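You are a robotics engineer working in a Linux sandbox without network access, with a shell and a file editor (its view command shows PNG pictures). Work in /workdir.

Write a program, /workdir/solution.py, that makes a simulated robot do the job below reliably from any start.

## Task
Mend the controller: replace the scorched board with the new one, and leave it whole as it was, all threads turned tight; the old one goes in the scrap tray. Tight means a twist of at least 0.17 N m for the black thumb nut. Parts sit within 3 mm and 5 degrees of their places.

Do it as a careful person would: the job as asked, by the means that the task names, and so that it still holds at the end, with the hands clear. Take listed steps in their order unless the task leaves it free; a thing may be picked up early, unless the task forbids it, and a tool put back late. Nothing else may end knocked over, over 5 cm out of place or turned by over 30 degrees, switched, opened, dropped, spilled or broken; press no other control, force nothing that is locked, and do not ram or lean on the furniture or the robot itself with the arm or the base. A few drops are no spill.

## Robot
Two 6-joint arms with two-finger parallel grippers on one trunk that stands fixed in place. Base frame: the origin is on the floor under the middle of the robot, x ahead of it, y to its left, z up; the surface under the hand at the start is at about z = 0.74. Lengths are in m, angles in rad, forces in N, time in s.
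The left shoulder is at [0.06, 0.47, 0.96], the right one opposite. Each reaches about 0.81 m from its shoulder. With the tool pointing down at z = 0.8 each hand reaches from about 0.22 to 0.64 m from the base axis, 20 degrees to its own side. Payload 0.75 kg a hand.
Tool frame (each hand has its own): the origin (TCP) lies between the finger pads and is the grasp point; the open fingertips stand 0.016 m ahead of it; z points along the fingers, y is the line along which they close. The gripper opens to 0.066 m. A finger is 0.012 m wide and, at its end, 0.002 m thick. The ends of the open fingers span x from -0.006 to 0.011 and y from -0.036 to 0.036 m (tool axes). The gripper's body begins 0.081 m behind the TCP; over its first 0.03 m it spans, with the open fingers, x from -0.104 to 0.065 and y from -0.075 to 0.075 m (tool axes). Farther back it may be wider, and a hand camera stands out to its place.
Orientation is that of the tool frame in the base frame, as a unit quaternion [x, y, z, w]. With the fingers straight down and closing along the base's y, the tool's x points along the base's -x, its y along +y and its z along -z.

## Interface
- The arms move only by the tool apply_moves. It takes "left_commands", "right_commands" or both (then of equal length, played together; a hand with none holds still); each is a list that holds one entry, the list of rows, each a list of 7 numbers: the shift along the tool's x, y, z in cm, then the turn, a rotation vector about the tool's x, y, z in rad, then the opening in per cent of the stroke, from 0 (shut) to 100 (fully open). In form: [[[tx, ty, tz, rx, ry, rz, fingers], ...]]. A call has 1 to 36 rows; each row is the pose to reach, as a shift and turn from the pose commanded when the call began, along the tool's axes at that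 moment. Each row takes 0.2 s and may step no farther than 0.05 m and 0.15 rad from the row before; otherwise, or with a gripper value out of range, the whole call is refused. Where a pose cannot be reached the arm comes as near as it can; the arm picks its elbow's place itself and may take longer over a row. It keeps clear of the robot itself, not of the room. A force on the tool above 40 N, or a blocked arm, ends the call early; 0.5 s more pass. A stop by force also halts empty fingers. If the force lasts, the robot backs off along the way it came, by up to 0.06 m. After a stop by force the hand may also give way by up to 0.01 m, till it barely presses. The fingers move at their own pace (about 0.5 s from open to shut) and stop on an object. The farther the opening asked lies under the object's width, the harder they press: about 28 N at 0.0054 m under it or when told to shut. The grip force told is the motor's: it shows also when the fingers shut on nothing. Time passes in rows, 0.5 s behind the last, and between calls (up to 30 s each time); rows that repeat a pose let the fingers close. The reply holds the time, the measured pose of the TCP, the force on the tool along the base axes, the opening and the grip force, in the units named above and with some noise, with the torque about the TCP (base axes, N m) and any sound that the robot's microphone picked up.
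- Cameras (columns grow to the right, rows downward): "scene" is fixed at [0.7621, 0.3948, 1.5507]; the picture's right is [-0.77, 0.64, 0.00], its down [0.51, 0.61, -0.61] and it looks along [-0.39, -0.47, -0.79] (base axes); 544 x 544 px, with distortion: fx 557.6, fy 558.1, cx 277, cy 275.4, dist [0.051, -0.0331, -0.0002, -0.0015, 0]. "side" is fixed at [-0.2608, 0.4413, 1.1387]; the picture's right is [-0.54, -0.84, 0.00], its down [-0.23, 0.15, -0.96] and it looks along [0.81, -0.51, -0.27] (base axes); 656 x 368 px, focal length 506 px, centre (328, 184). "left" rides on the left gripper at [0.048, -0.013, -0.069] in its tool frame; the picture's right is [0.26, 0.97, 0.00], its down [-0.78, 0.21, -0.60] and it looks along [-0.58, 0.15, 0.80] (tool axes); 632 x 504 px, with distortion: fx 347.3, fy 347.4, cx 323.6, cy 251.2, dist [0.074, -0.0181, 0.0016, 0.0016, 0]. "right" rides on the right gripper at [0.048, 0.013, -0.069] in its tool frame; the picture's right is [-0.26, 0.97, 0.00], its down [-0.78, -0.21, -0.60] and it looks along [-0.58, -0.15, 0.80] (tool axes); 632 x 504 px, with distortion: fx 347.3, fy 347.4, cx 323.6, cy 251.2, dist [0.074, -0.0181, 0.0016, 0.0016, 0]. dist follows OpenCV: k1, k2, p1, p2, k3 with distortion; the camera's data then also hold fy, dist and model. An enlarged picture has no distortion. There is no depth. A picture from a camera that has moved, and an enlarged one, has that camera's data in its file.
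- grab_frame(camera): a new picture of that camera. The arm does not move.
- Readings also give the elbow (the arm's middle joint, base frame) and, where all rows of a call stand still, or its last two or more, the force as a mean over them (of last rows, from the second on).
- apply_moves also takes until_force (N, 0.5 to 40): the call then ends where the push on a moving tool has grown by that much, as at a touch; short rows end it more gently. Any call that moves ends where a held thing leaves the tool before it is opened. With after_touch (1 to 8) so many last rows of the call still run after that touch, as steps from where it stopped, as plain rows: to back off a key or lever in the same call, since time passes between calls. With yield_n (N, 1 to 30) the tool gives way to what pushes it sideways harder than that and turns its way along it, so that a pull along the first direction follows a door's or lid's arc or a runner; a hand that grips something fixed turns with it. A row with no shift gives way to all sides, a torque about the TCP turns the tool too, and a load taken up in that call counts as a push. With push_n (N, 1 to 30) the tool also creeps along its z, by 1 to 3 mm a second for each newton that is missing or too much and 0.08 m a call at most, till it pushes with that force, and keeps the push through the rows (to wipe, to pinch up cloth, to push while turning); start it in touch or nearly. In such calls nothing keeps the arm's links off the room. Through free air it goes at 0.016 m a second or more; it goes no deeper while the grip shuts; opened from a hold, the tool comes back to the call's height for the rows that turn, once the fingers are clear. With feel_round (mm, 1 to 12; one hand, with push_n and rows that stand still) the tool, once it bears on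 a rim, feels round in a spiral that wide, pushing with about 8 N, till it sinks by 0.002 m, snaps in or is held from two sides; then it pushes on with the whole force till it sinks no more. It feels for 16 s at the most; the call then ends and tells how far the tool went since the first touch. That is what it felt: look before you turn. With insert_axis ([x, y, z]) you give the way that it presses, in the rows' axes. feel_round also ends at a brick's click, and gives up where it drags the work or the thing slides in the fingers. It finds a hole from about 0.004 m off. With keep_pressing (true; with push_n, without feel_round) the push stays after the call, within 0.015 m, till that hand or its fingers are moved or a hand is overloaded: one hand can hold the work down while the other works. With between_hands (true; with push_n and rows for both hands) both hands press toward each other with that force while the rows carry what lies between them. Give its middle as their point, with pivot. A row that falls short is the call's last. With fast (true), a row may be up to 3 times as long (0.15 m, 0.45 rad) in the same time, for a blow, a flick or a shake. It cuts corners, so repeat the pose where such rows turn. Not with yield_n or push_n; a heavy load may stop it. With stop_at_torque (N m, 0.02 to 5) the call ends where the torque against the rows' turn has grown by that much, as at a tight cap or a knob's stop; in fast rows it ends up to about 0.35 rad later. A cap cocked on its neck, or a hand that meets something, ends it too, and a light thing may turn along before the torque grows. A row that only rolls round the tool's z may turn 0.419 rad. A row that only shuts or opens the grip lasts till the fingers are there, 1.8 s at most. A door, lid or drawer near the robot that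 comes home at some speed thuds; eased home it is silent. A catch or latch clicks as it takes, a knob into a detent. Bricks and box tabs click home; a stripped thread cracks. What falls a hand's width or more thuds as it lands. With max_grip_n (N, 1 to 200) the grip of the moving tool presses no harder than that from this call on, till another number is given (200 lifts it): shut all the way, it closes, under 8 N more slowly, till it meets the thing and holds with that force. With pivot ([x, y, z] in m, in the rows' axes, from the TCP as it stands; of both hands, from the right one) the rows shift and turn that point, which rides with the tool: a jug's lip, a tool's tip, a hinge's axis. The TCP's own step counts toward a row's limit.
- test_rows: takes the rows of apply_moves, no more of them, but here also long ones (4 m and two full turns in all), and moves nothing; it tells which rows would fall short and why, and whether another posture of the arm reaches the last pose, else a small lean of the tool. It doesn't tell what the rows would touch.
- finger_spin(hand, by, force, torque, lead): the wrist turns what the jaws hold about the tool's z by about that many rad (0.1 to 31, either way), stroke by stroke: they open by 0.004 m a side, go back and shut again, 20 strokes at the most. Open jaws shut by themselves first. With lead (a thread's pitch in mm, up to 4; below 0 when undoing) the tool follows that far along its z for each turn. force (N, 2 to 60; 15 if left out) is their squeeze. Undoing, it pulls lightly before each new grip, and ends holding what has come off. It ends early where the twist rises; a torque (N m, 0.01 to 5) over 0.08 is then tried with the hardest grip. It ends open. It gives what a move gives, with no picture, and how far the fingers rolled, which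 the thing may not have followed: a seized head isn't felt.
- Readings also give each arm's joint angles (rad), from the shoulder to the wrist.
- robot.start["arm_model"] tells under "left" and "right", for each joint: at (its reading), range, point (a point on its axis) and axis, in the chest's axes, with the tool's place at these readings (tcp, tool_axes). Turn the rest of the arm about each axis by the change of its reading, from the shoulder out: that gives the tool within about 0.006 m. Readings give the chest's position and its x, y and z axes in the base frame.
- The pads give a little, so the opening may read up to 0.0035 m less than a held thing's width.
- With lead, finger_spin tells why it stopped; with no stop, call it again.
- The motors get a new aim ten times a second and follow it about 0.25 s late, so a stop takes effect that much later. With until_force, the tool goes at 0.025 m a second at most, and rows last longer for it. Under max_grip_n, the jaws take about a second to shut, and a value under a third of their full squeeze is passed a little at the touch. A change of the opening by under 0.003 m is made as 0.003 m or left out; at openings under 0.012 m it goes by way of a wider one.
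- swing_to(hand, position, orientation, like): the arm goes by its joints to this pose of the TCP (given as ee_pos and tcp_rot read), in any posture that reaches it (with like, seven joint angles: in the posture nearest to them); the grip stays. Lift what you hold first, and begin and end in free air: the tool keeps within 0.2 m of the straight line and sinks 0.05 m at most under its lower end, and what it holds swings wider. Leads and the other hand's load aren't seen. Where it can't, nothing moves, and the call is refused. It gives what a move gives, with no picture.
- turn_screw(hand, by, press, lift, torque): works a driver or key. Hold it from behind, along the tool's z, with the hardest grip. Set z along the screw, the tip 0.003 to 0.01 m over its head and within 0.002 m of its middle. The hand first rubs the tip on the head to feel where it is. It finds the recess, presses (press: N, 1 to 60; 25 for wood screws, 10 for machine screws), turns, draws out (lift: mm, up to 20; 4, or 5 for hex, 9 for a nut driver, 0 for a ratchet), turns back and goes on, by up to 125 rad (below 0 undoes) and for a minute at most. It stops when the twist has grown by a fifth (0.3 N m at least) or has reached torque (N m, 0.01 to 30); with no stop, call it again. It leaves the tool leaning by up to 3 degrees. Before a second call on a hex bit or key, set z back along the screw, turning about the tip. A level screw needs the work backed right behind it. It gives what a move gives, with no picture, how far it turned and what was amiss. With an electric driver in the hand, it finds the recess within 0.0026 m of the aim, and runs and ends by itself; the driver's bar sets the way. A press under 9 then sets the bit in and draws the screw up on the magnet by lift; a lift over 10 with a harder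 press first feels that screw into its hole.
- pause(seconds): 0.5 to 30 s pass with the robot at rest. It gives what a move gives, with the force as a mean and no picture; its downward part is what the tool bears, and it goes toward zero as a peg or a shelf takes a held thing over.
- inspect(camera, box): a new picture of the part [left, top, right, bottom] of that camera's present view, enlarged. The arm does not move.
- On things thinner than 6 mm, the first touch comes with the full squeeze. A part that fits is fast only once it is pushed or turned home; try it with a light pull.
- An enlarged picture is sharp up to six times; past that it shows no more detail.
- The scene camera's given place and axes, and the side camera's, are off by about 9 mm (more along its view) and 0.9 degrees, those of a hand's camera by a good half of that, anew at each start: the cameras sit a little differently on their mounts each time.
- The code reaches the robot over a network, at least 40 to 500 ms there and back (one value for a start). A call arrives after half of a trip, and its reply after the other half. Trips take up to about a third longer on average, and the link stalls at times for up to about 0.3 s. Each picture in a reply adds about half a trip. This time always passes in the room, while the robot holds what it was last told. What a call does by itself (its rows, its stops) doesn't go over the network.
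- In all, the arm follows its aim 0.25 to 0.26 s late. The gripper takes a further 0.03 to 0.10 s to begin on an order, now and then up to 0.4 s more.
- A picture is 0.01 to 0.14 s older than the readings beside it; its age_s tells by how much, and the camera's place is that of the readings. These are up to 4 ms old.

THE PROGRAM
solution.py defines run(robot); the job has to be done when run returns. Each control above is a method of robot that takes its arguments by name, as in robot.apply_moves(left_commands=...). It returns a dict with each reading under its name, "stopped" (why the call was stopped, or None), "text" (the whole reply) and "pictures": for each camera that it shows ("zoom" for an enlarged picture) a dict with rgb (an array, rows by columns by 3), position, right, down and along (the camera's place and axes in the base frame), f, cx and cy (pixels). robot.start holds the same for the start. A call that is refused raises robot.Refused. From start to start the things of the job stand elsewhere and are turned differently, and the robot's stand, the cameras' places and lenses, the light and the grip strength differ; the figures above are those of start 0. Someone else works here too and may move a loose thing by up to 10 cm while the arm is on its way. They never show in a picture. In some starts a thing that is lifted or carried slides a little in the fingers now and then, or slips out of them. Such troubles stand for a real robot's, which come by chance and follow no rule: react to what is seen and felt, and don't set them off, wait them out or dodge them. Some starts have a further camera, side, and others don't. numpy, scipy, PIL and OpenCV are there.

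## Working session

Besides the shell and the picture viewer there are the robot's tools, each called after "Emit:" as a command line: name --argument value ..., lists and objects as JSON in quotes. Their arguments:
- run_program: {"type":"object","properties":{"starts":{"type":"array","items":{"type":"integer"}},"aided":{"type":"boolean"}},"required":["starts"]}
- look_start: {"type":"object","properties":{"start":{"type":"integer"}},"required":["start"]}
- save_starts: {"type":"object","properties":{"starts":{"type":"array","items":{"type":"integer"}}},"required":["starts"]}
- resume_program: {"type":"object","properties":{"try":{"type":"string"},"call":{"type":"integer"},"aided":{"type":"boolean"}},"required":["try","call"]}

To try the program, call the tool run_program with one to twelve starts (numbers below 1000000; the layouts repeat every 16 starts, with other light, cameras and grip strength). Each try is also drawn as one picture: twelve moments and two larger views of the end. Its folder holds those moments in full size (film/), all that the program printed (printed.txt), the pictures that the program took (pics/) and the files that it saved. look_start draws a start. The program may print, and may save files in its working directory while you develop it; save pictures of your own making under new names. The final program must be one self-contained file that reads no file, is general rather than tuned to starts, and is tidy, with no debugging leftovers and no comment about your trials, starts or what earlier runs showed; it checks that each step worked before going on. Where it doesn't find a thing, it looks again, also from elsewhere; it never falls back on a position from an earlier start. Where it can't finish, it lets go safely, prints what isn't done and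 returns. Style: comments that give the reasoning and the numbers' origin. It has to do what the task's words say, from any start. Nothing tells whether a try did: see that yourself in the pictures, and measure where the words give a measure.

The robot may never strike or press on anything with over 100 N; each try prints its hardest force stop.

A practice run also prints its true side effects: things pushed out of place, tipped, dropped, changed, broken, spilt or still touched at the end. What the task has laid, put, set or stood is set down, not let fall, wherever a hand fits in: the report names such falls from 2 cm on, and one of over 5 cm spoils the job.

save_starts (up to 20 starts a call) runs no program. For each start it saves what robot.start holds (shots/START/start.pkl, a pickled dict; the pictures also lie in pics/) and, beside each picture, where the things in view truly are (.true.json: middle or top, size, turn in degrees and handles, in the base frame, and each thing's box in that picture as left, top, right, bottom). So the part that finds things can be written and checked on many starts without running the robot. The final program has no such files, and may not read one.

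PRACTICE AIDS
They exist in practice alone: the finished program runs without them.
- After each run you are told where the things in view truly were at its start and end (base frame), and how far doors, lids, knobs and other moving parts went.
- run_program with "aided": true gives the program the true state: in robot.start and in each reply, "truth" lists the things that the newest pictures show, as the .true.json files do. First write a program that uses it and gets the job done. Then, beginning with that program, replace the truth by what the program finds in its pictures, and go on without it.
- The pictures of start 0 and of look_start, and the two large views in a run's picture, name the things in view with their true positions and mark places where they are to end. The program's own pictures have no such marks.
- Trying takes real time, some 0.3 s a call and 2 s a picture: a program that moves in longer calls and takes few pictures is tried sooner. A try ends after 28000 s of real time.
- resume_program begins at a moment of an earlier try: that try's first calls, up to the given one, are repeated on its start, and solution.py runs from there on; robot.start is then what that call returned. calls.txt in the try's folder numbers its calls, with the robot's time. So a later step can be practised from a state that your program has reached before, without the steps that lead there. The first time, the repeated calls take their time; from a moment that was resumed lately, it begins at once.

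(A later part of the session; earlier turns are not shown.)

```bash
cd /workdir; for f in dev/xw.py dev/dbg.py dev/col.py dev/dv.py dev/lay.py dev/mk.sh dev/lastlog dev/mont.py dev/e4.py dev/e5.py dev/e6.py dev/e9.py dev/e10.py dev/e11.py dev/e12.py; do echo "#### $f"; cat $f; done
```

```text
#### dev/xw.py
class XW:
    def __init__(s,robot):
        s.robot=robot;s.A={h:Arm(robot,h) for h in('left','right')};s.est=Estimate();s.n=0;s.eye={}
        for h,a in s.A.items():
            s.est.set(h,np.zeros(9),np.r_[np.array([1,1.2,1.2,2.2,2.2,1.5])*DEG,[0.003]*3]);a.last=a.angles.copy()
    def calib(s,a):
        f=handeye(keep(s.robot,a,'cal_'+a.name),a.mount,a.width);a.eye=f.seen;print('eye',f.share,to_twist(f.seen@a.mount)*1e3)
    def thing(s,name,z=BENCH):
        v=s.est[name];return flat(v[0],v[1],z,v[2])
    def look(s,a,name,shape,z=BENCH,held=None,tag=''):
        d=min(np.abs(a.angles-a.last).max(),1.5);a.last=a.angles.copy()
        s.est.loosen(a.name,np.r_[np.ones(6)*(0.02+0.1*d)*DEG,np.ones(3)*(0.2+0.5*d)*MM])
        s.n+=1;pic=keep(s.robot,a,'p%03d%s'%(s.n,tag),extra=dict(eye=a.eye,pose=a.pose))
        scr=Shape().join(finger_shape(a.width),a.eye).solids
        if held is not None: scr+=Shape().join(held[0],a.eye@held[1]).solids
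        model=lambda e,v:a.eye@inv(a.pose_at(a.angles,e))@flat(v[0],v[1],z,v[2])
        g,P=s.est.expect([a.name,name],model)
        sl=3*np.sqrt(np.diag(P)[:3].max())+0.002
        G=[g] if sl<0.008 else [g@flat(0,0,dz,an*DEG) for an in(-4,0,4) for dz in (-0.01,0,0.01)]
        f=seek(pic,shape,G,sl,P+spread(0.0005,0.003),scr)
        f=Fit(pic,shape,f.seen,spread(0.005,0.03),scr,reach=2)
        print('look',s.n,name,'share %.2f'%f.share,f.count,'inn',to_twist(inv(g)@f.seen)*[1e3,1e3,1e3,1/DEG,1/DEG,1/DEG])
        if f.share>0.5:
            s.est.update([a.name,name],model,f.seen,2*f.doubt+spread(0.0002,0.002))
            for h,b in s.A.items(): b.error=s.est[h]
        return f
    def show(s,a,tag,W=None):
        T=a.pose if W is None else inv(W)@a.pose
        print(tag,'t',a.reply['t'],'p',T[:3,3]*1e3,'z',T[:3,2]*100,'q',a.angles,'F',a.force,'M',a.reply[a.name+'_moment'],'w',a.width,a.reply[a.name+'_grasp_force'],a.reply['stopped'],said(a))
    def zoom(s,a,P,size,name,cam='scene'):
        d=s.robot.start['pictures'][cam] if cam in s.robot.start.get('pictures',{}) else s.cams[cam]
        pic=Picture(d);c=carry(inv(pic.told),P);uv=c[:2]/c[2]*pic.f+[d['cx'],d['cy']];r=size/c[2]*pic.f[0]/2
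        return keep(s.robot,a,name,cam,[uv[0]-r,uv[1]-r,uv[0]+r,uv[1]+r])
def save(w,name='state.pkl'):
    d={k:v for k,v in w.__dict__.items() if k not in('robot','A','est')}
    pickle.dump(d|{'A':{h:{k:v for k,v in x.__dict__.items() if k not in('robot','chain')}|{'ch':x.chain.__dict__} for h,x in w.A.items()},'est':w.est.__dict__},open(name,'wb'))
def restore(robot,path,start):
    d=pickle.load(open(path,'rb'));st=pickle.load(open('/workdir/shots/%d/start.pkl'%start,'rb'))
    w=XW.__new__(XW);w.__dict__.update(d);w.robot=robot;w.est=Estimate();w.est.__dict__.update(d['est']);w.A={};w.cams=st['pictures']
    for h,x in d['A'].items():
        a=Arm.__new__(Arm);a.__dict__.update(x);a.robot=robot;a.chain=Chain(st['arm_model'][h],np.array(st['chest position']))
        if 'ch' in x: a.chain.__dict__.update(x['ch'])
        w.A[h]=a
    return w
#### dev/dbg.py

import pickle
np.set_printoptions(precision=2, suppress=True, linewidth=220)
def keep(robot,arm,name,cam=None,box=None,extra=None):
    cam=cam or arm.name
    r=robot.grab_frame(camera=cam) if box is None else robot.inspect(camera=cam,box=[int(b) for b in box])
    p=dict(r['pictures'][cam if box is None else 'zoom'])
    p['cam']=cam;p['read']={k:v for k,v in arm.reply.items() if k not in('pictures','text')};p['box']=box;p['extra']=extra
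    pickle.dump(p,open(name+'.pkl','wb'));cv2.imwrite(name+'.png',np.asarray(p['rgb'])[:,:,::-1])
    return Picture(p)
def said(arm): return [l for l in arm.reply['text'].split('\n') if not l.startswith(('left_','right_','chest','t:','left joints','right joints'))]
def truth(r,name): return [t for t in r.get('truth',{}).get('things',[]) if t['name']==name] if isinstance(r.get('truth'),dict) else [t for t in r.get('truth',[]) if t['name']==name]
def handeye(pic,mount,w):
    sh=finger_shape(w);sh.solids=[];g=inv(mount);best=[]
    for dz in np.arange(-18,18.1,3):
        T=pose((0,0,dz*MM))@g
        t=Trace(pic,sh,T);sc,s=t.slide(60,3)
        T=pose((*(s/pic.f*0.085),0))@T
        best.append(Fit(pic,sh,g,spread(0.01,0.005),begin=T,reach=10))
    return max(best,key=lambda a:a.merit)
def whole_shape():
    s=hood_shape().join(plinth_shape())
    for x in(-1,1): s.join(nut_shape(),pose((x*STUD_X*MM,0,HOOD_TOP*MM)))
    return s

import builtins
def print(*a,**k):
    with open('log.txt','a') as f: builtins.print(*a,file=f,**k)
#### dev/col.py
def block_points(low, high, step):
    axes = [np.linspace(a, b, int((b - a) / step) + 2) for a, b in zip(low, high)]
    grid = np.stack(np.meshgrid(*axes), -1).reshape(-1, 3)
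    return grid[np.any((grid == low) | (grid == high), axis=1)]
def hand_blocks(side, width):
    w=width/MM/2
    return np.array([[(-8,-w-11,-4),(13,w+11,16)],[(-17,-w-21,-29),(18,w+21,-4)],[(-24,-w-27,-81),(24,w+27,-29)],
      [(-34,-75,-110),(34,75,-81)],[(34,-13*side-14,-92),(68,-13*side+14,-60)],[(-116,-33,-160),(-45,33,-92)],[(-45,-28,-150),(28,28,-110)],[(-28,-28,-215),(28,28,-150)]])*MM
def depth(blocks,points):
    d=np.maximum(blocks[:,None,0]-points,points-blocks[:,None,1])
    return (np.linalg.norm(np.maximum(d,0),axis=2)+np.minimum(d.max(2),0)).min(1)
def hand_points(side,width): return np.vstack([block_points(*b,0.02) for b in hand_blocks(side,width)])
def slanted(place,heading,lean,roll):
    return pose(place,rot(EZ*heading)@rot(-EY*lean)@DOWN@rot(EZ*roll))
#### dev/dv.py
import sys,pickle,json,glob
sys.path.insert(0,'/workdir/dev')
import os
for f in sorted(glob.glob('/workdir/src/[a-e]_*.py')): exec(compile(open(f).read(),f,'exec'))
from mont import mont
np.set_printoptions(precision=4, suppress=True, linewidth=200)
def load(f):
    if f.endswith('.pkl'): d=pickle.load(open(f,'rb'))
    else:
        d=json.load(open(f[:-4]+'.json'));d['rgb']=cv2.imread(f)[:,:,::-1]
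    p=Picture(d);p.data=d;return p
def draw(pic,traces,s=2,match=3,crop=None):
    im=cv2.resize(pic.rgb[:,:,::-1],None,fx=s,fy=s,interpolation=cv2.INTER_CUBIC)
    for t in traces if isinstance(traces,list) else [traces]:
        if len(t.pixels)==0: continue
        sh,cl=t.match(match)
        for p,a,b in zip(t.pixels,sh,cl):
            col=(0,255,0) if abs(a)<1 and b>0.3 else (0,0,255)
            cv2.circle(im,tuple((((p+0.5)*s-0.5)*16).round().astype(int)),16,col,-1,cv2.LINE_AA,4)
    if crop: im=im[crop[1]*s:crop[3]*s,crop[0]*s:crop[2]*s]
    return im
def grid(pic,box,s,gamma=1.0):
    im=cv2.resize(pic.rgb[box[1]:box[3],box[0]:box[2],::-1],None,fx=s,fy=s,interpolation=cv2.INTER_CUBIC)
    im=(255*(im/255.)**gamma).astype(np.uint8)
    st=10 if s>=5 else 20 if s>=2.5 else 50
    for x in range(-(-box[0]//st)*st,box[2],st):
        X=int((x-box[0]+0.5)*s);cv2.line(im,(X,0),(X,6),(0,0,255));cv2.putText(im,str(x),(X-10,17),0,0.35,(0,0,255))
        for y in range(-(-box[1]//st)*st,box[3],st): cv2.circle(im,(X,int((y-box[1]+0.5)*s)),1,(0,0,255),-1)
    for y in range(-(-box[1]//st)*st,box[3],st):
        Y=int((y-box[1]+0.5)*s);cv2.putText(im,str(y),(2,Y+4),0,0.35,(0,0,255))
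    return im
def bundle(views,build,par,free,reaches=(8,5,3,3,2,2),verbose=True,sig=3.0):
    """views: dicts with pic, seen, key(optional), prior=(T,sig6) optional; build(par,view)->Shape"""
    par=dict(par);par0=dict(par)
    for reach in reaches:
        n=len(free);N=n+6*len(views);H=np.zeros((N,N));g=np.zeros(N);st=[]
        for i,v in enumerate(views):
            sh=build(par,v);t=Trace(v['pic'],sh,v['seen'],v.get('screens',()))
            if len(t.pixels)==0: H[n+6*i:n+6*i+6,n+6*i:n+6*i+6]+=np.eye(6);continue
            d,cl=t.match(reach);J=np.zeros((len(d),n+6));eye=inv(v['seen'])[:3,3]
            pr=lambda T,P:np.sum((v['pic'].project(carry(T,P))-t.pixels)*t.normal,1)
            for k,name in enumerate(free):
                for e in (1e-2,-1e-2):
                    s2=build({**par,name:par[name]+e},v)
                    if len(s2.rows)==len(sh.rows) and len(s2.posts)==len(sh.posts):
                        J[:,k]=pr(v['seen'],s2.edges(eye)[0][t.index])/e;break
            for k in range(6): J[:,n+k]=pr(v['seen']@from_twist(np.eye(6)[k]*1e-5),t.place)/1e-5
            w=cl*t.weight/(1+(d/(0.35*reach))**2)/0.5**2
            idx=np.r_[np.arange(n),n+6*i+np.arange(6)]
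            H[np.ix_(idx,idx)]+=J.T@(J*w[:,None]);g[idx]+=J.T@(w*d)
            T0,s6=v.get('prior',(v['seen'],np.r_[[0.02]*3,[0.1]*3]))
            e=to_twist(inv(v['seen'])@T0);H[idx[n:],idx[n:]]+=1/s6**2;g[idx[n:]]+=e/s6**2
            st.append((np.mean((np.abs(d)<1)&(cl>0.3)),np.sqrt(np.sum(w*d*d)/w.sum())));v['trace']=t
        for k,name in enumerate(free): H[k,k]+=1/sig**2;g[k]+=(par0[name]-par[name])/sig**2
        x=np.linalg.solve(H,g)
        for k,name in enumerate(free): par[name]+=x[k]
        for i,v in enumerate(views): v['seen']=v['seen']@from_twist(x[n+6*i:n+6*i+6])
    if verbose:
        C=np.sqrt(np.diag(np.linalg.inv(H)))
        print(' '.join('%s=%.2f(%.2f)'%(nm,par[nm],C[k]) for k,nm in enumerate(free)));print(np.array(st).T.round(2))
    return par
def pnp(pic,P,uv,guess):
    K=np.array([[pic.f[0],0,pic.c[0]],[0,pic.f[1],pic.c[1]],[0,0,1]])
    ok,r,t=cv2.solvePnP(np.array(P,float)*MM,np.array(uv,float),K,None,rotvec(guess).reshape(3,1).copy(),guess[:3,3].reshape(3,1).copy(),True)
    return pose(t.ravel(),rot(r.ravel()))
def hit(pic,seen,uv,axis,val):
    C=inv(seen);d=C[:3,:3]@pic.rays(uv);return ((C[:3,3]+d*(val*MM-C[axis,3])/d[axis])/MM).round(1)
exec(open('/workdir/dev/dbg.py').read());del print
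def tool(r,h): return pose(r[h+'_ee_pos'],Rotation.from_quat(r[h+'_tcp_rot']).as_matrix())
MOUNT={'left':from_twist(np.array([0.0478,-0.0128,-0.0691,-0.5438,-0.4182,1.2641])),'right':from_twist(np.array([0.0477,0.0129,-0.0693,-0.4475,-0.5822,1.7591]))}
#### dev/lay.py
import json,glob,numpy as np,cv2
L=np.array([0.06,0.47]);R=np.array([0.06,-0.47])
def layout(s):
    T={}
    for f in glob.glob('/workdir/shots/%d/**/*.true.json'%s,recursive=True):
        d=json.load(open(f));d=d['things'] if isinstance(d,dict) else d
        for t in d: T.setdefault(t['name'],t)
    return T
if __name__=='__main__':
  ims=[]
  for s in range(16):
    T=layout(s)
    o='%2d '%s
    im=np.full((400,480,3),255,np.uint8);px=lambda p:(int(240-p[1]*500),int(450-p[0]*500))
    for c,col in((L,(255,0,0)),(R,(0,0,255))):
        cv2.circle(im,px(c),int(0.59*500),col,1)
    cv2.line(im,px((0.2,1)),px((0.2,-1)),(0,0,0))
    for n,t in T.items():
        if 'size' not in t or 'yaw' not in t or 'centre' not in t: continue
        a=np.radians(t['yaw']);M=np.array([[np.cos(a),-np.sin(a)],[np.sin(a),np.cos(a)]])
        P=np.array([[1,1],[1,-1],[-1,-1],[-1,1]])*np.array(t['size'][:2])/2@M.T+t['centre'][:2]
        cv2.polylines(im,[np.array([px(p) for p in P])],True,(0,150,0) if 'base' in n else (0,0,0))
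        if 'base' in n: cv2.circle(im,px(M@[0.04,-0.04]+t['centre'][:2]),3,(0,0,255),-1)
    cv2.putText(im,str(s),(10,390),0,0.8,0,2);ims.append(im)
    for n in('controller base','card rest','scrap tray'):
        if n not in T: o+='| --';continue
        p,y=np.array(T[n]['centre'][:2]),T[n]['yaw'];o+='| %s %.3f %6.3f %5d L%.2f R%.2f '%(n[:4],p[0],p[1],y,np.linalg.norm(p-L),np.linalg.norm(p-R))
    t=T.get('controller leaflet');print(o,'| leaf',t and (t['centre'][:2],t['yaw']))
  cv2.imwrite('/tmp/a.png',np.vstack([np.hstack(ims[i:i+4]) for i in range(0,16,4)]))
#### dev/mk.sh
#!/bin/bash
cd /workdir/dev; cat /workdir/src/[a-e]_*.py dbg.py "$@" > /workdir/solution.py; python3 -m py_compile /workdir/solution.py
#### dev/lastlog
#!/bin/bash
cd /workdir; d=$(ls -d runs/*/ | tail -1); echo $d; cut -c1-${1:-260} $d/log.txt
#### dev/mont.py
import sys,cv2,numpy as np
def mont(files,out,cols=3,scale=1.0):
    a=[cv2.imread(f) if isinstance(f,str) else f for f in files]
    if scale!=1: a=[cv2.resize(i,None,fx=scale,fy=scale,interpolation=cv2.INTER_AREA) for i in a]
    H=max(i.shape[0] for i in a);W=max(i.shape[1] for i in a)
    a=[cv2.copyMakeBorder(i,0,H-i.shape[0],0,W-i.shape[1],0) for i in a]
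    while len(a)%cols:a.append(a[0]*0)
    cv2.imwrite(out,np.vstack([np.hstack(a[i:i+cols]) for i in range(0,len(a),cols)]))
if __name__=='__main__':
    mont(sys.argv[3:],'/tmp/a.png',int(sys.argv[1]),float(sys.argv[2]))
#### dev/e4.py
def run(robot):
    w=XW(robot);a=w.A['right'];b=w.A['left']
    t=truth(robot.start,'controller base')[0];w.est.set('ctl',[*t['centre'][:2],t['yaw']*DEG],[0.002,0.002,0.01])
    W=w.thing('ctl');yaw=wrap(yaw_of(W)+np.pi/2)
    b.move(hand_down(0.30,0.40,1.0),0.02)
    a.move(hand_down(*carry(W,(0,-0.04,0.19)),yaw),0.02);w.calib(a)
    w.look(a,'ctl',whole_shape())
    a.move(hand_down(*carry(W,(0.03,0,0.15)),yaw-0.6),0.02);w.look(a,'ctl',whole_shape())
    for sx,park in ((1,(0.25,-0.28)),(-1,(0.25,-0.22))):
        W=w.thing('ctl');a.move(hand_down(*carry(W,(sx*0.063,0,0.125)),yaw),0.002,opening=0.045);w.look(a,'ctl',whole_shape())
        W=w.thing('ctl');a.move(hand_down(*carry(W,(sx*0.063,0,0.093)),yaw),0.001);w.look(a,'ctl',whole_shape());w.show(a,'at nut',W)
        w.zoom(a,carry(W,(sx*0.063,0,0.085)),0.12,'z_at%d'%sx)
        a.grip(0.0,max_grip_n=15);w.show(a,'grip',W);w.look(a,'ctl',whole_shape())
        w.zoom(a,carry(W,(sx*0.063,0,0.085)),0.12,'z_grip%d'%sx)
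        for i in range(4):
            u=a.chain.solve(a.aim,a.angles)-a.angles
            a.take(robot.finger_spin(hand='right',by=-19,lead=-1.0,force=25));w.show(a,'spin',W)
            a.aim=a.chain.forward(a.angles+u);a.opening=0 if a.reply['right_grasp_force']>3 else a.width
            w.look(a,'ctl',whole_shape())
            if a.opening==0:break
        a.move(raised(a.pose,0.04),0.01);w.show(a,'up',W);w.look(a,'ctl',whole_shape())
        w.zoom(a,carry(W,(sx*0.063,0,0.10)),0.12,'z_up%d'%sx)
        a.move(hand_down(*park,0.87),0.01)
        a.move(hand_down(*park,0.765),0.003);w.show(a,'low');keep(robot,a,'low%d'%sx)
        a.follow(a.path(hand_down(*park,0.755),0.004),free=False);w.show(a,'set')
        a.grip(0.04);keep(robot,a,'rel%d'%sx)
        a.move(raised(a.pose,0.11),0.02)
#### dev/e5.py
def run(robot):
    w=XW(robot);a=w.A['right'];b=w.A['left']
    t=truth(robot.start,'controller base')[0];w.est.set('ctl',[*t['centre'][:2],t['yaw']*DEG],[0.002,0.002,0.01])
    W=w.thing('ctl');yaw=wrap(yaw_of(W)+np.pi/2)
    b.move(hand_down(0.30,0.40,1.0),0.02)
    a.move(hand_down(*carry(W,(0,-0.04,0.19)),yaw),0.02);w.calib(a)
    w.look(a,'ctl',whole_shape())
    a.move(hand_down(*carry(W,(0.03,0,0.15)),yaw-0.6),0.02);w.look(a,'ctl',whole_shape())
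    bare=hood_shape().join(plinth_shape())
    for sx,park in ((1,(0.25,-0.28)),(-1,(0.25,-0.22))):
        W=w.thing('ctl');a.move(hand_down(*carry(W,(sx*0.063,0,0.125)),yaw),0.002,opening=0.036);w.look(a,'ctl',bare)
        a.roll(2.7-a.angles[5]);total=0
        for i in range(11):
            W=w.thing('ctl');rise=min(total/6.283,7)*MM
            a.move(hand_down(*carry(W,(sx*0.063,0,0.093+rise)),yaw_of(a.pose)+np.pi),0.0008,tries=3);w.show(a,'at nut',W)
            a.grip(0.0,max_grip_n=25 if i==0 else 15)
            a.follow(a.path(raised(a.pose,0.0008),0.01),free=False,relax=False);w.show(a,'grip',W)
            q0=a.angles[5]
            if i==0:
                for k in range(4): a.roll(-0.05);w.show(a,'break',W)
            a.roll(-2.7-a.angles[5]);total+=q0-a.angles[5];w.show(a,'rolled %.2f turns'%(total/6.283),W)
            w.est.loosen('ctl',[0.001,0.001,0.01])
            if total>5*6.283:
                a.follow(a.path(raised(a.pose,0.005),0.002),free=False,relax=False);w.show(a,'pull',W)
                f=w.look(a,'ctl',bare,tag='pull');print('   hand over hood',(inv(f.seen)@a.eye)[:3,3]*1e3)
                if (inv(f.seen)@a.eye)[2,3]>0.1035: break
                a.follow(a.path(raised(a.pose,-0.003),0.002),free=False)
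            a.grip(0.036)
            a.roll(2.7-a.angles[5]);w.look(a,'ctl',bare)
        a.move(raised(a.pose,0.03),0.01);w.show(a,'up',W);w.look(a,'ctl',bare)
        w.zoom(a,carry(W,(sx*0.063,0,0.10)),0.1,'z_up%d'%sx)
        a.move(hand_down(*park,0.87),0.01)
        a.move(hand_down(*park,0.765),0.003);w.show(a,'low');keep(robot,a,'low%d'%sx)
        a.follow(a.path(hand_down(*park,0.758),0.004),free=False);w.show(a,'set')
        a.grip(0.04);keep(robot,a,'rel%d'%sx)
        a.move(raised(a.pose,0.11),0.02)
    w.robot=a.robot=b.robot=None;pickle.dump(w.__dict__|{'A':{h:x.__dict__|{'chain':None} for h,x in w.A.items()},'est':w.est.__dict__},open('state.pkl','wb'))
#### dev/e6.py
def run(robot):
    w=restore(robot,'/workdir/runs/008_start5/state.pkl',5);a=w.A['right'];b=w.A['left']
    bare=hood_shape().join(plinth_shape())
    W=w.thing('ctl');yaw=wrap(yaw_of(W)+np.pi/2)
    a.move(hand_down(*carry(W,(0,-0.03,0.17)),yaw),0.01,opening=0.066);w.est.loosen('ctl',[0.003,0.003,0.03]);w.look(a,'ctl',bare)
    W=w.thing('ctl');yaw=wrap(yaw_of(W)+np.pi/2)
    a.move(hand_down(*carry(W,(0,0,0.12)),yaw),0.002);w.look(a,'ctl',bare)
    W=w.thing('ctl');yaw=wrap(yaw_of(W)+np.pi/2)
    a.move(hand_down(*carry(W,(0,0,0.093)),yaw),0.001);w.look(a,'ctl',bare);w.show(a,'at fan',W)
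    a.grip(0,max_grip_n=200);w.show(a,'grip',W);keep(robot,a,'h0')
    for i,z in enumerate((0.11,0.14,0.18,0.21)):
        a.follow(a.path(hand_down(*carry(W,(0,0,z)),yaw),0.01),free=False);w.show(a,'lift',W);keep(robot,a,'h%d'%(i+1),extra=dict(eye=a.eye,pose=a.pose))
    w.zoom(a,carry(W,(0,0,0.09)),0.25,'z_lift')
    a.move(hand_down(0.35,-0.33,0.95,0),0.01);a.move(hand_down(0.35,-0.33,0.83,0),0.003)
    a.follow(a.path(hand_down(0.35,-0.33,0.817,0),0.004),free=False);w.show(a,'set')
    a.grip(0.066);a.move(raised(a.pose,0.12),0.02)
    w.zoom(a,carry(W,(0,0,0.04)),0.18,'z_in');w.zoom(a,carry(W,(0,0,0.04)),0.18,'z_in2','side')
    for i,(d,r) in enumerate((((0,-0.03,0.17),0),((0.02,0,0.16),1.57),((-0.02,0,0.16),-1.57),((0,0,0.13),0),((0,0,0.13),1.57),((0,0,0.13),-1.57))):
        a.move(hand_down(*carry(W,d),yaw+r),0.005);keep(robot,a,'in%d'%i,extra=dict(eye=a.eye,pose=a.pose,W=W))
        keep(robot,a,'inz%d'%i,box=[170,40,470,280],extra=dict(eye=a.eye,pose=a.pose,W=W))
    save(w)
#### dev/e9.py
def run(robot):
    w=restore(robot,'/workdir/runs/009_start5/state.pkl',5);a=w.A['right'];b=w.A['left']
    full=base_shape({0:1,1:1,2:0})
    if not hasattr(b,'eye'): w.calib(b)
    def at(z,dx=0):
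        W=w.thing('ctl');return hand_down(*carry(W,(0.033+dx,0.0,z)),wrap(yaw_of(W)+np.pi/2))
    def hold(z,lean=40,back=0):
        W=w.thing('ctl');return slanted(carry(W,(-0.029,0,z)),yaw_of(W)+25*DEG,lean*DEG,0)@pose((-0.004,0,-0.016-back))
    a.move(hand_down(0.35,-0.25,0.95,0),0.02,opening=0.024)
    w.est.loosen('ctl',[0.002,0.002,0.02])
    b.move(hold(0.16,0,0.02),0.01,opening=0.05);w.look(b,'ctl',full)
    b.move(hold(0.13,20,0.02),0.01);w.look(b,'ctl',full)
    b.move(hold(0.10,40,0.0),0.003,opening=0);w.look(b,'ctl',full);w.show(b,'pre',w.thing('ctl'))
    b.move(hold(0.070),0.001);w.look(b,'ctl',full);W=w.thing('ctl');w.show(b,'pre',W)
    ax=(b.aim[:3,:3].T@-EZ).tolist()
    for i in range(2):
        b.take(robot.apply_moves(left_commands=[[[0,0,0,0,0,0,0]]*20],push_n=22,insert_axis=ax,keep_pressing=True));w.show(b,'press',W)
    w.zoom(a,carry(W,(0,0,0.06)),0.22,'zp')
    a.move(at(0.13),0.004);w.look(a,'ctl',full)
    a.move(at(0.095),0.001);w.look(a,'ctl',full)
    a.move(at(0.064),0.0007);w.look(a,'ctl',full);W=w.thing('ctl');w.show(a,'at',W)
    a.grip(0,max_grip_n=200);w.show(a,'grip',W);keep(robot,a,'g0',extra=dict(eye=a.eye,pose=a.pose,W=W))
    save(w,'s0.pkl')
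    q0=a.chain.solve(a.aim,a.angles);T0=a.chain.forward(q0)
    for k in range(1,16):
        q=a.chain.solve(raised(T0,0.003*k),q0);a.send([q]*3);w.show(a,'pull %d'%k,W);print('   ',a.reply['left_mean force'] if 'left_mean force' in a.reply else a.reply['left_contact_force'],a.reply['left_ee_pos'])
        if k%5==0: w.zoom(a,carry(W,(0,0,0.06)),0.22,'z%d'%k)
    keep(robot,a,'g1',extra=dict(eye=a.eye,pose=a.pose,W=W));w.zoom(a,carry(W,(0,0,0.06)),0.18,'zs','side')
    save(w)
#### dev/e10.py
def run(robot):
    w=restore(robot,'/workdir/runs/012_start5/state.pkl',5);a=w.A['right'];b=w.A['left']
    open_=base_shape({0:1,1:1});bs=board_shape(0)
    b.lose_aim();b.move(raised(b.pose,0.02)@pose((0,0,-0.06)),0.01);b.move(hand_down(0.3,0.25,0.95),0.02)
    a.move(raised(a.pose,0.012),0.003)
    W=w.thing('ctl');G=inv(hand_down(0.033,0,0.0664,np.pi/2))@slot_place(2)
    def held(G,s=1):
        pic=keep(robot,a,'b%d'%w.n)
        f=Fit(pic,bs,a.eye@G,spread(np.array([0.0007,0.003,0.003])*s,np.array([0.04,0.008,0.008])*s),Shape().join(finger_shape(a.width),a.eye).solids)
        G2=inv(a.eye)@f.seen;print('held',f.share,f.count,to_twist(inv(G)@G2)*[1e3,1e3,1e3,1/DEG,1/DEG,1/DEG],np.sqrt(np.diag(f.doubt))*[1e3,1e3,1e3,1/DEG,1/DEG,1/DEG])
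        cv2.imwrite('bd%d.png'%w.n,drawt(pic,f.trace));return G2
    G=held(G);G=held(G)
    w.est.loosen('ctl',[0.004,0.004,0.03])
    def at(h): return w.thing('ctl')@slot_place(2)@pose((0,0,0.026+h))@inv(G)
    def rel(tag):
        f=w.look(a,'ctl',open_,held=(bs,G));B=inv(slot_place(2))@inv(f.seen)@a.eye@G
        print(tag,'board in slot',to_twist(B)*[1e3,1e3,1e3,1/DEG,1/DEG,1/DEG],'F',a.force,said(a))
    rel('start')
    for h in(0.008,0.004,0.002):
        a.move(at(h),0.0003,tries=8);rel('h %g'%h)
    save(w,'s0.pkl');print('call here',a.reply['t'])
    for h in(-0.001,-0.004,-0.008):
        a.follow(a.path(at(h),0.001),free=False);rel('h %g'%h);G=held(G,0.3)
    w.zoom(a,carry(W,(0.03,0,0.05)),0.12,'z0')
    for i in range(2):
        a.take(robot.apply_moves(right_commands=[[[0,0,0,0,0,0,0]]*15],push_n=8+8*i));rel('push');G=held(G,0.3)
    w.zoom(a,carry(W,(0.03,0,0.05)),0.12,'z1')
    save(w)
def drawt(pic,t,s=2):
    im=cv2.resize(pic.rgb[:,:,::-1],None,fx=s,fy=s,interpolation=cv2.INTER_CUBIC)
    sh,cl=t.match(3)
    for p,a,b in zip(t.pixels,sh,cl):
        cv2.circle(im,tuple((((p+0.5)*s-0.5)*16).round().astype(int)),16,(0,255,0) if abs(a)<1 and b>0.3 else (0,0,255),-1,cv2.LINE_AA,4)
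    return im
#### dev/e11.py
def run(robot):
    w=restore(robot,'/workdir/runs/013_start5/state.pkl',5);a=w.A['right'];b=w.A['left']
    open_=base_shape({0:1,1:1});bs=board_shape(0)
    W=w.thing('ctl');G=inv(hand_down(0.033,0,0.0664,np.pi/2))@slot_place(2)
    def held(G,s=1):
        pic=keep(robot,a,'b%d'%w.n)
        f=Fit(pic,bs,a.eye@G,spread(np.array([0.0007,0.003,0.003])*s,np.array([0.04,0.008,0.008])*s),Shape().join(finger_shape(a.width),a.eye).solids)
        G2=inv(a.eye)@f.seen;print('held',f.share,f.count,to_twist(inv(G)@G2)*[1e3,1e3,1e3,1/DEG,1/DEG,1/DEG],np.sqrt(np.diag(f.doubt))*[1e3,1e3,1e3,1/DEG,1/DEG,1/DEG])
        cv2.imwrite('bd%d.png'%w.n,drawt(pic,f.trace));return G2
    G=held(G);G=held(G)
    def at(h): return w.thing('ctl')@slot_place(2)@pose((0,0,0.026+h))@inv(G)
    def rel(tag):
        f=w.look(a,'ctl',open_,held=(bs,G));B=inv(slot_place(2))@inv(f.seen)@a.eye@G
        print(tag,'board in slot',to_twist(B)*[1e3,1e3,1e3,1/DEG,1/DEG,1/DEG],'F',a.force,said(a))

    rel('start')
    for f in(20,25,30):
        a.take(robot.apply_moves(right_commands=[[[0,0,0,0,0,0,0]]*12],push_n=f));rel('push %d'%f);G=held(G,0.3)
    a.lose_aim()
    print(a.reply['text'])
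    a.take(robot.apply_moves(right_commands=[[[0,0,0,0,0,0,0]]*12],push_n=1));rel('relax')
    for k in range(8):
        a.take(robot.apply_moves(right_commands=[[[0,0,-0.3,0,0,0,0]]*3]));rel('pull %d'%k);w.show(a,'',W)
def drawt(pic,t,s=2):
    im=cv2.resize(pic.rgb[:,:,::-1],None,fx=s,fy=s,interpolation=cv2.INTER_CUBIC)
    sh,cl=t.match(3)
    for p,a,b in zip(t.pixels,sh,cl):
        cv2.circle(im,tuple((((p+0.5)*s-0.5)*16).round().astype(int)),16,(0,255,0) if abs(a)<1 and b>0.3 else (0,0,255),-1,cv2.LINE_AA,4)
    return im
#### dev/e12.py
def run(robot):
    out={}
    a=Arm(robot,'right')
    a.move(hand_down(0.3,-0.3,0.95),0.003);q0=a.angles.copy();half=a.usual_play(q0)
    for j in range(6):
        L=[]
        for k in np.r_[np.arange(0.25,3.1,0.25),np.arange(2.75,-3.1,-0.25),np.arange(-2.75,0.1,0.25)]:
            aim=q0+k*half*np.eye(6)[j];a.send([aim+0.025*np.eye(6)[5],aim]);L.append((a.reply['t'],aim-q0,a.angles-q0,a.force,np.array(a.reply['right_moment'])))
        out[j]=L
    pickle.dump(out,open('hy.pkl','wb'))
```

```bash
cd /workdir; ls runs; ls shots/0 shots/0/pics; cat shots/0/pics/*scene*.true.json | head -c 3000; ls start0/pics
```

```text
002_start1
003_start1
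004_start1
005_start1
005_start13
005_start24
006_start17
006_start5
007_start5
008_start5
009_start5
010_start5
011_start5
012_start5
013_start5
014_start5
015_start5
016_start5
017_start5
018_start21
shots/0:
pics
start.pkl

shots/0/pics:
000_left.json
000_left.png
000_left.true.json
000_right.json
000_right.png
000_right.true.json
000_scene.json
000_scene.png
000_scene.true.json
000_side.json
000_side.png
000_side.true.json
{"time_s": 0.0, "things": [{"name": "controller base", "centre": [0.443, -0.081, 0.78], "size": [0.152, 0.066, 0.081], "yaw": -23.0, "tilt": 0, "foot_top_z": [0.74, 0.821], "box": [193, 291, 283, 319]}, {"name": "fan hood", "centre": [0.443, -0.081, 0.791], "size": [0.152, 0.066, 0.075], "yaw": -23.0, "tilt": 0, "foot_top_z": [0.754, 0.829], "box": [189, 246, 283, 314]}, {"name": "board", "centre": [0.493, -0.225, 0.773], "size": [0.012, 0.046, 0.05], "yaw": -54.0, "tilt": 2, "foot_top_z": [0.748, 0.798], "box": [160, 232, 176, 264]}, {"name": "black thumb nut", "centre": [0.385, -0.056, 0.821], "size": [0.022, 0.022, 0.014], "yaw": -23.0, "tilt": 0, "foot_top_z": [0.814, 0.828], "box": [264, 251, 277, 264]}, {"name": "black thumb nut", "centre": [0.501, -0.105, 0.821], "size": [0.022, 0.022, 0.014], "yaw": -23.0, "tilt": 0, "foot_top_z": [0.814, 0.828], "box": [193, 268, 206, 281]}, {"name": "scrap", "top": [0.445, 0.23, 0.744], "size": [0.144, 0.104], "yaw": -90.0}, {"name": "scrap tray", "centre": [0.445, 0.23, 0.754], "size": [0.15, 0.11, 0.028], "yaw": -90.0, "tilt": 0, "foot_top_z": [0.74, 0.768], "box": [304, 360, 420, 475]}, {"name": "card rest", "centre": [0.491, -0.222, 0.751], "size": [0.06, 0.07, 0.022], "yaw": -54.0, "tilt": 0, "foot_top_z": [0.74, 0.762], "box": [150, 242, 194, 278]}, {"name": "controller leaflet", "centre": [0.716, -0.065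, 0.873], "size": [0.42, 0.193, 0.265], "yaw": -78.0, "tilt": 0, "foot_top_z": [0.74, 1.005], "box": [-3, 264, 249, 527]}]}000_left.json
000_left.png
000_right.json
000_right.png
000_scene.json
000_scene.png
000_side.json
000_side.png
```

```bash
cd /workdir; python3 dev/mont.py 4 0.8 $(for i in 0 1 2 3 4 5 6 7; do echo shots/$i/pics/000_scene.png; done); cp /tmp/a.png /tmp/a1.png; python3 dev/mont.py 4 0.8 $(for i in 8 9 10 11 12 13 14 15; do echo shots/$i/pics/000_scene.png; done); python3 dev/lay.py >/dev/null; cp /tmp/a.png /tmp/lay.png; python3 dev/mont.py 4 0.8 $(for i in 8 9 10 11 12 13 14 15; do echo shots/$i/pics/000_scene.png; done)
```

```text
(no output)
```

View /tmp/a1.png

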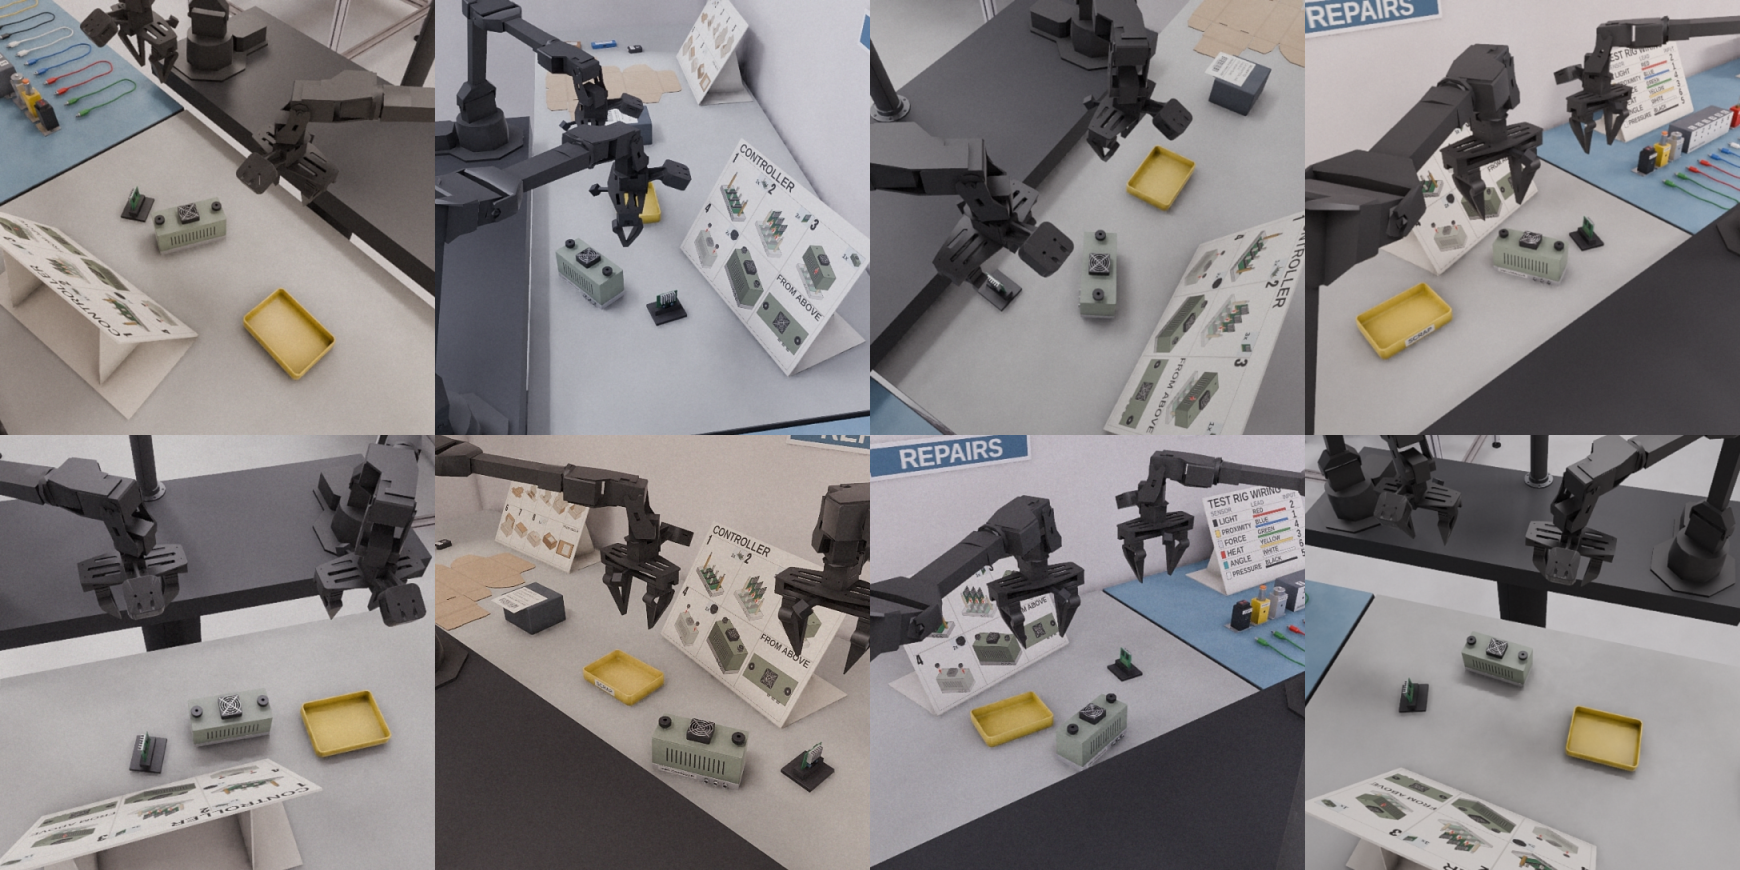

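View /tmp/a.png

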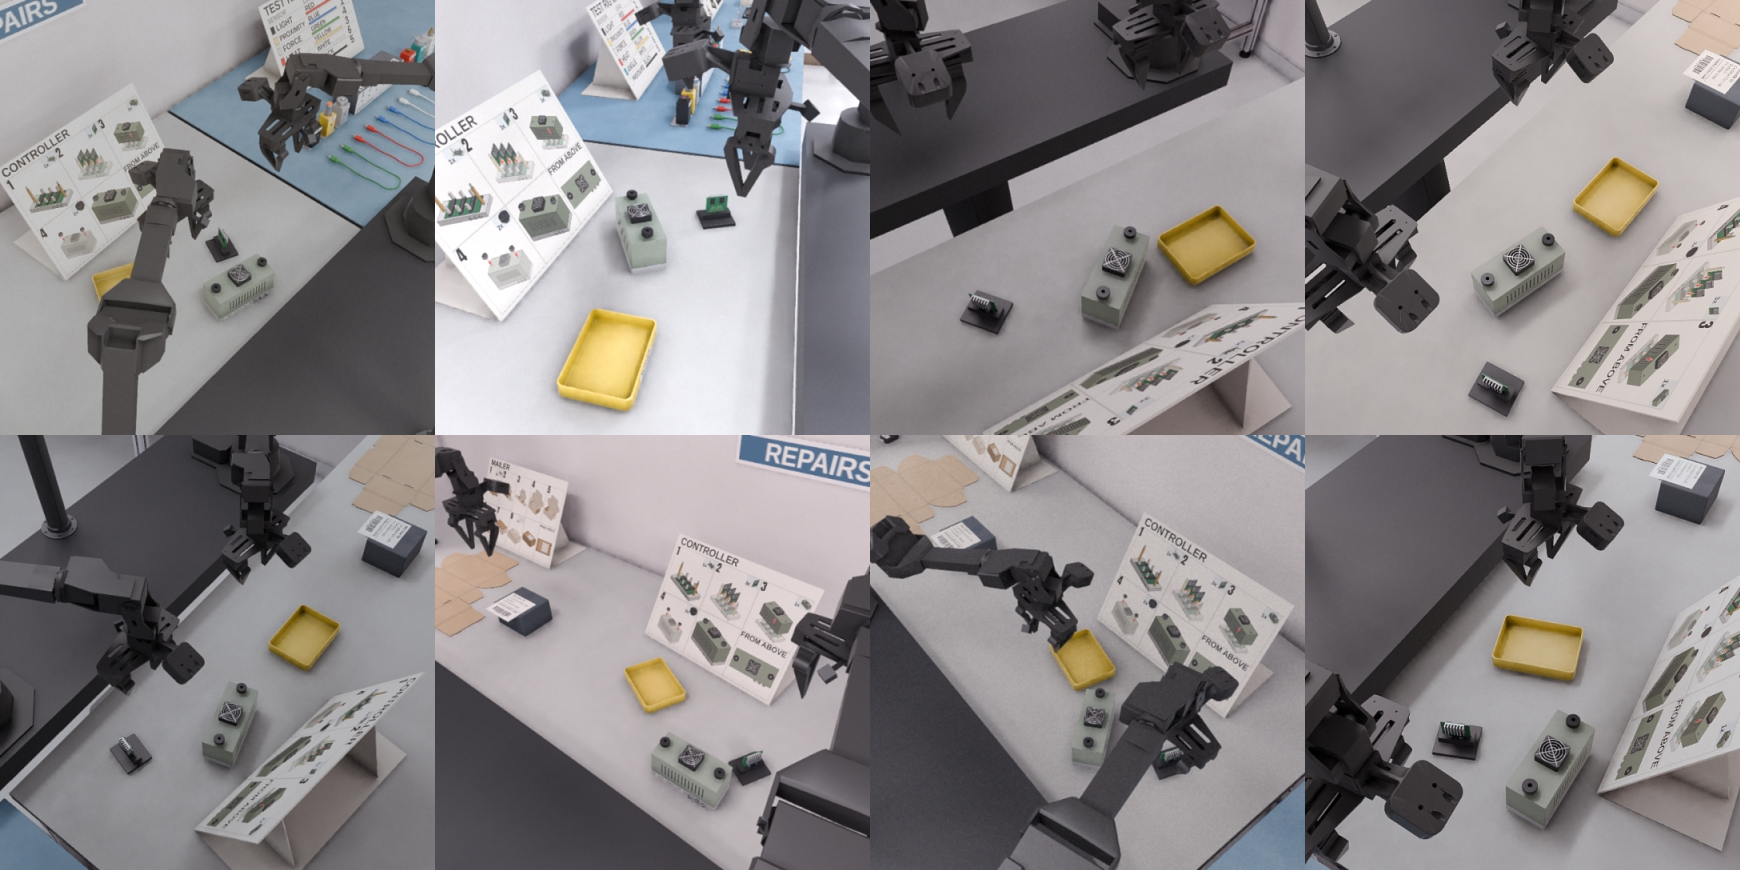

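View /tmp/lay.png

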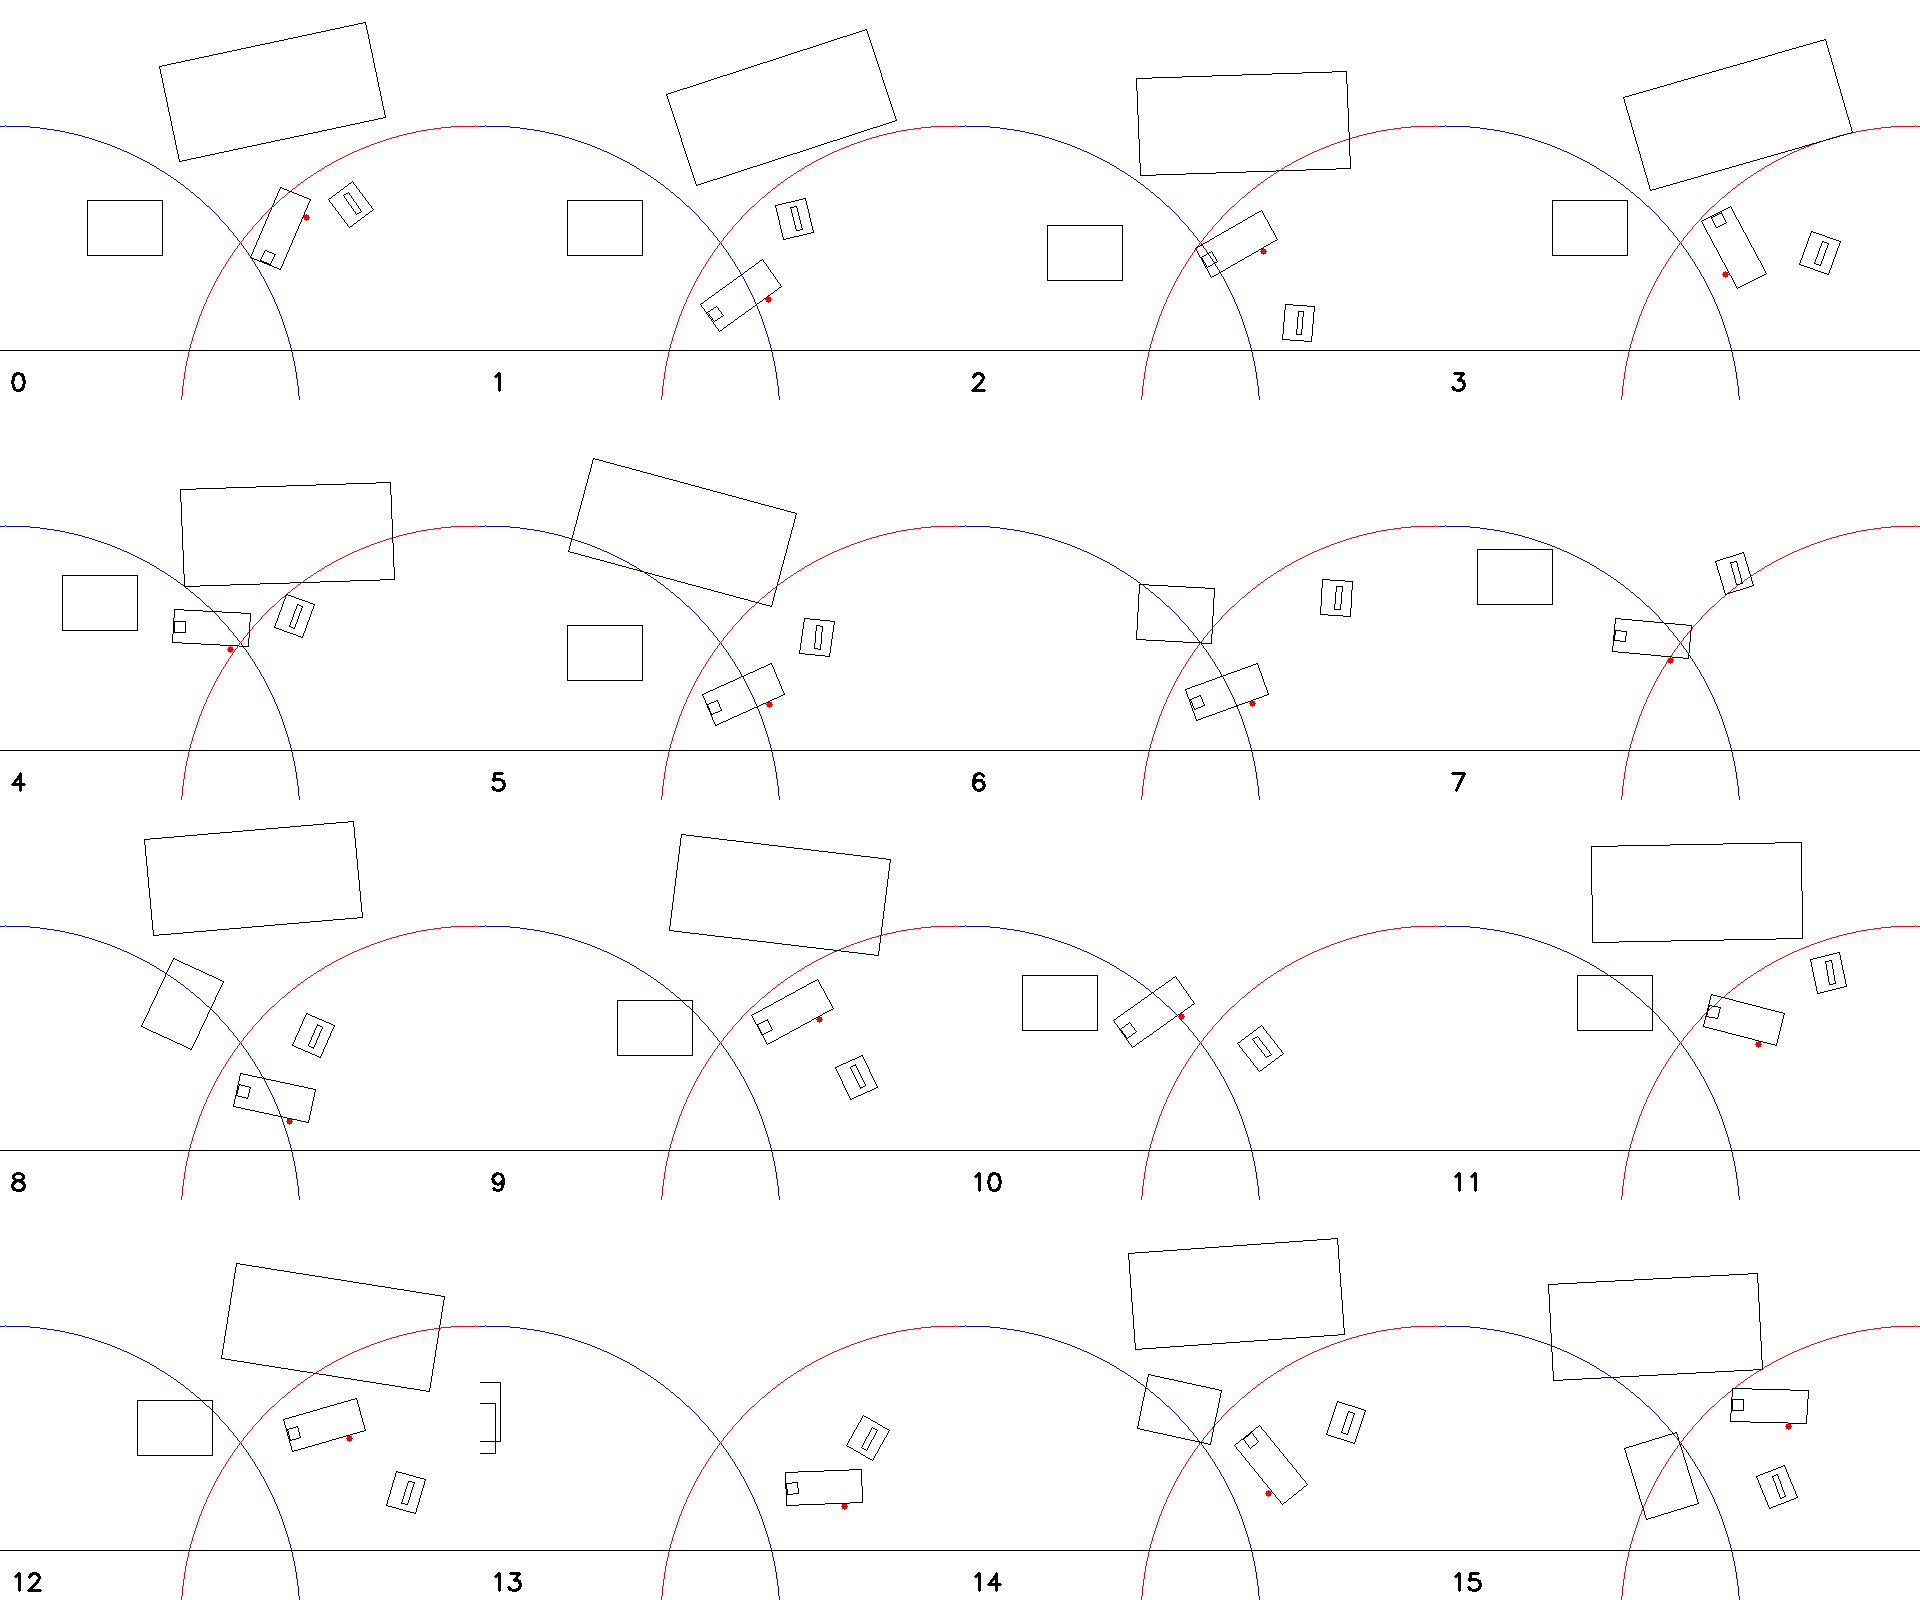

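```bash
cd /workdir; ls runs/003_start1/pics runs/009_start5 | head -80; python3 dev/mont.py 3 0.9 runs/003_start1/pics/004_zoom.png runs/009_start5/in0.png runs/009_start5/in1.png runs/009_start5/in2.png runs/009_start5/in4.png runs/009_start5/in5.png
```

```text
runs/003_start1/pics:
000_left.json
000_left.png
000_right.json
000_right.png
000_scene.json
000_scene.png
000_side.json
000_side.png
001_zoom.json
001_zoom.png
002_zoom.json
002_zoom.png
003_zoom.json
003_zoom.png
004_zoom.json
004_zoom.png
006_right.json
006_right.png

runs/009_start5:
calls.txt
film
film.png
h0.pkl
h0.png
h1.pkl
h1.png
h2.pkl
h2.png
h3.pkl
h3.png
h4.pkl
h4.png
in0.pkl
in0.png
in1.pkl
in1.png
in2.pkl
in2.png
in3.pkl
in3.png
in4.pkl
in4.png
in5.pkl
in5.png
inz0.pkl
inz0.png
inz1.pkl
inz1.png
inz2.pkl
inz2.png
inz3.pkl
inz3.png
inz4.pkl
inz4.png
inz5.pkl
inz5.png
log.txt
p027.pkl
p027.png
p028.pkl
p028.png
p029.pkl
p029.png
pics
printed.txt
solution.py
state.pkl
z_in.pkl
z_in.png
z_in2.pkl
z_in2.png
z_lift.pkl
z_lift.png
```

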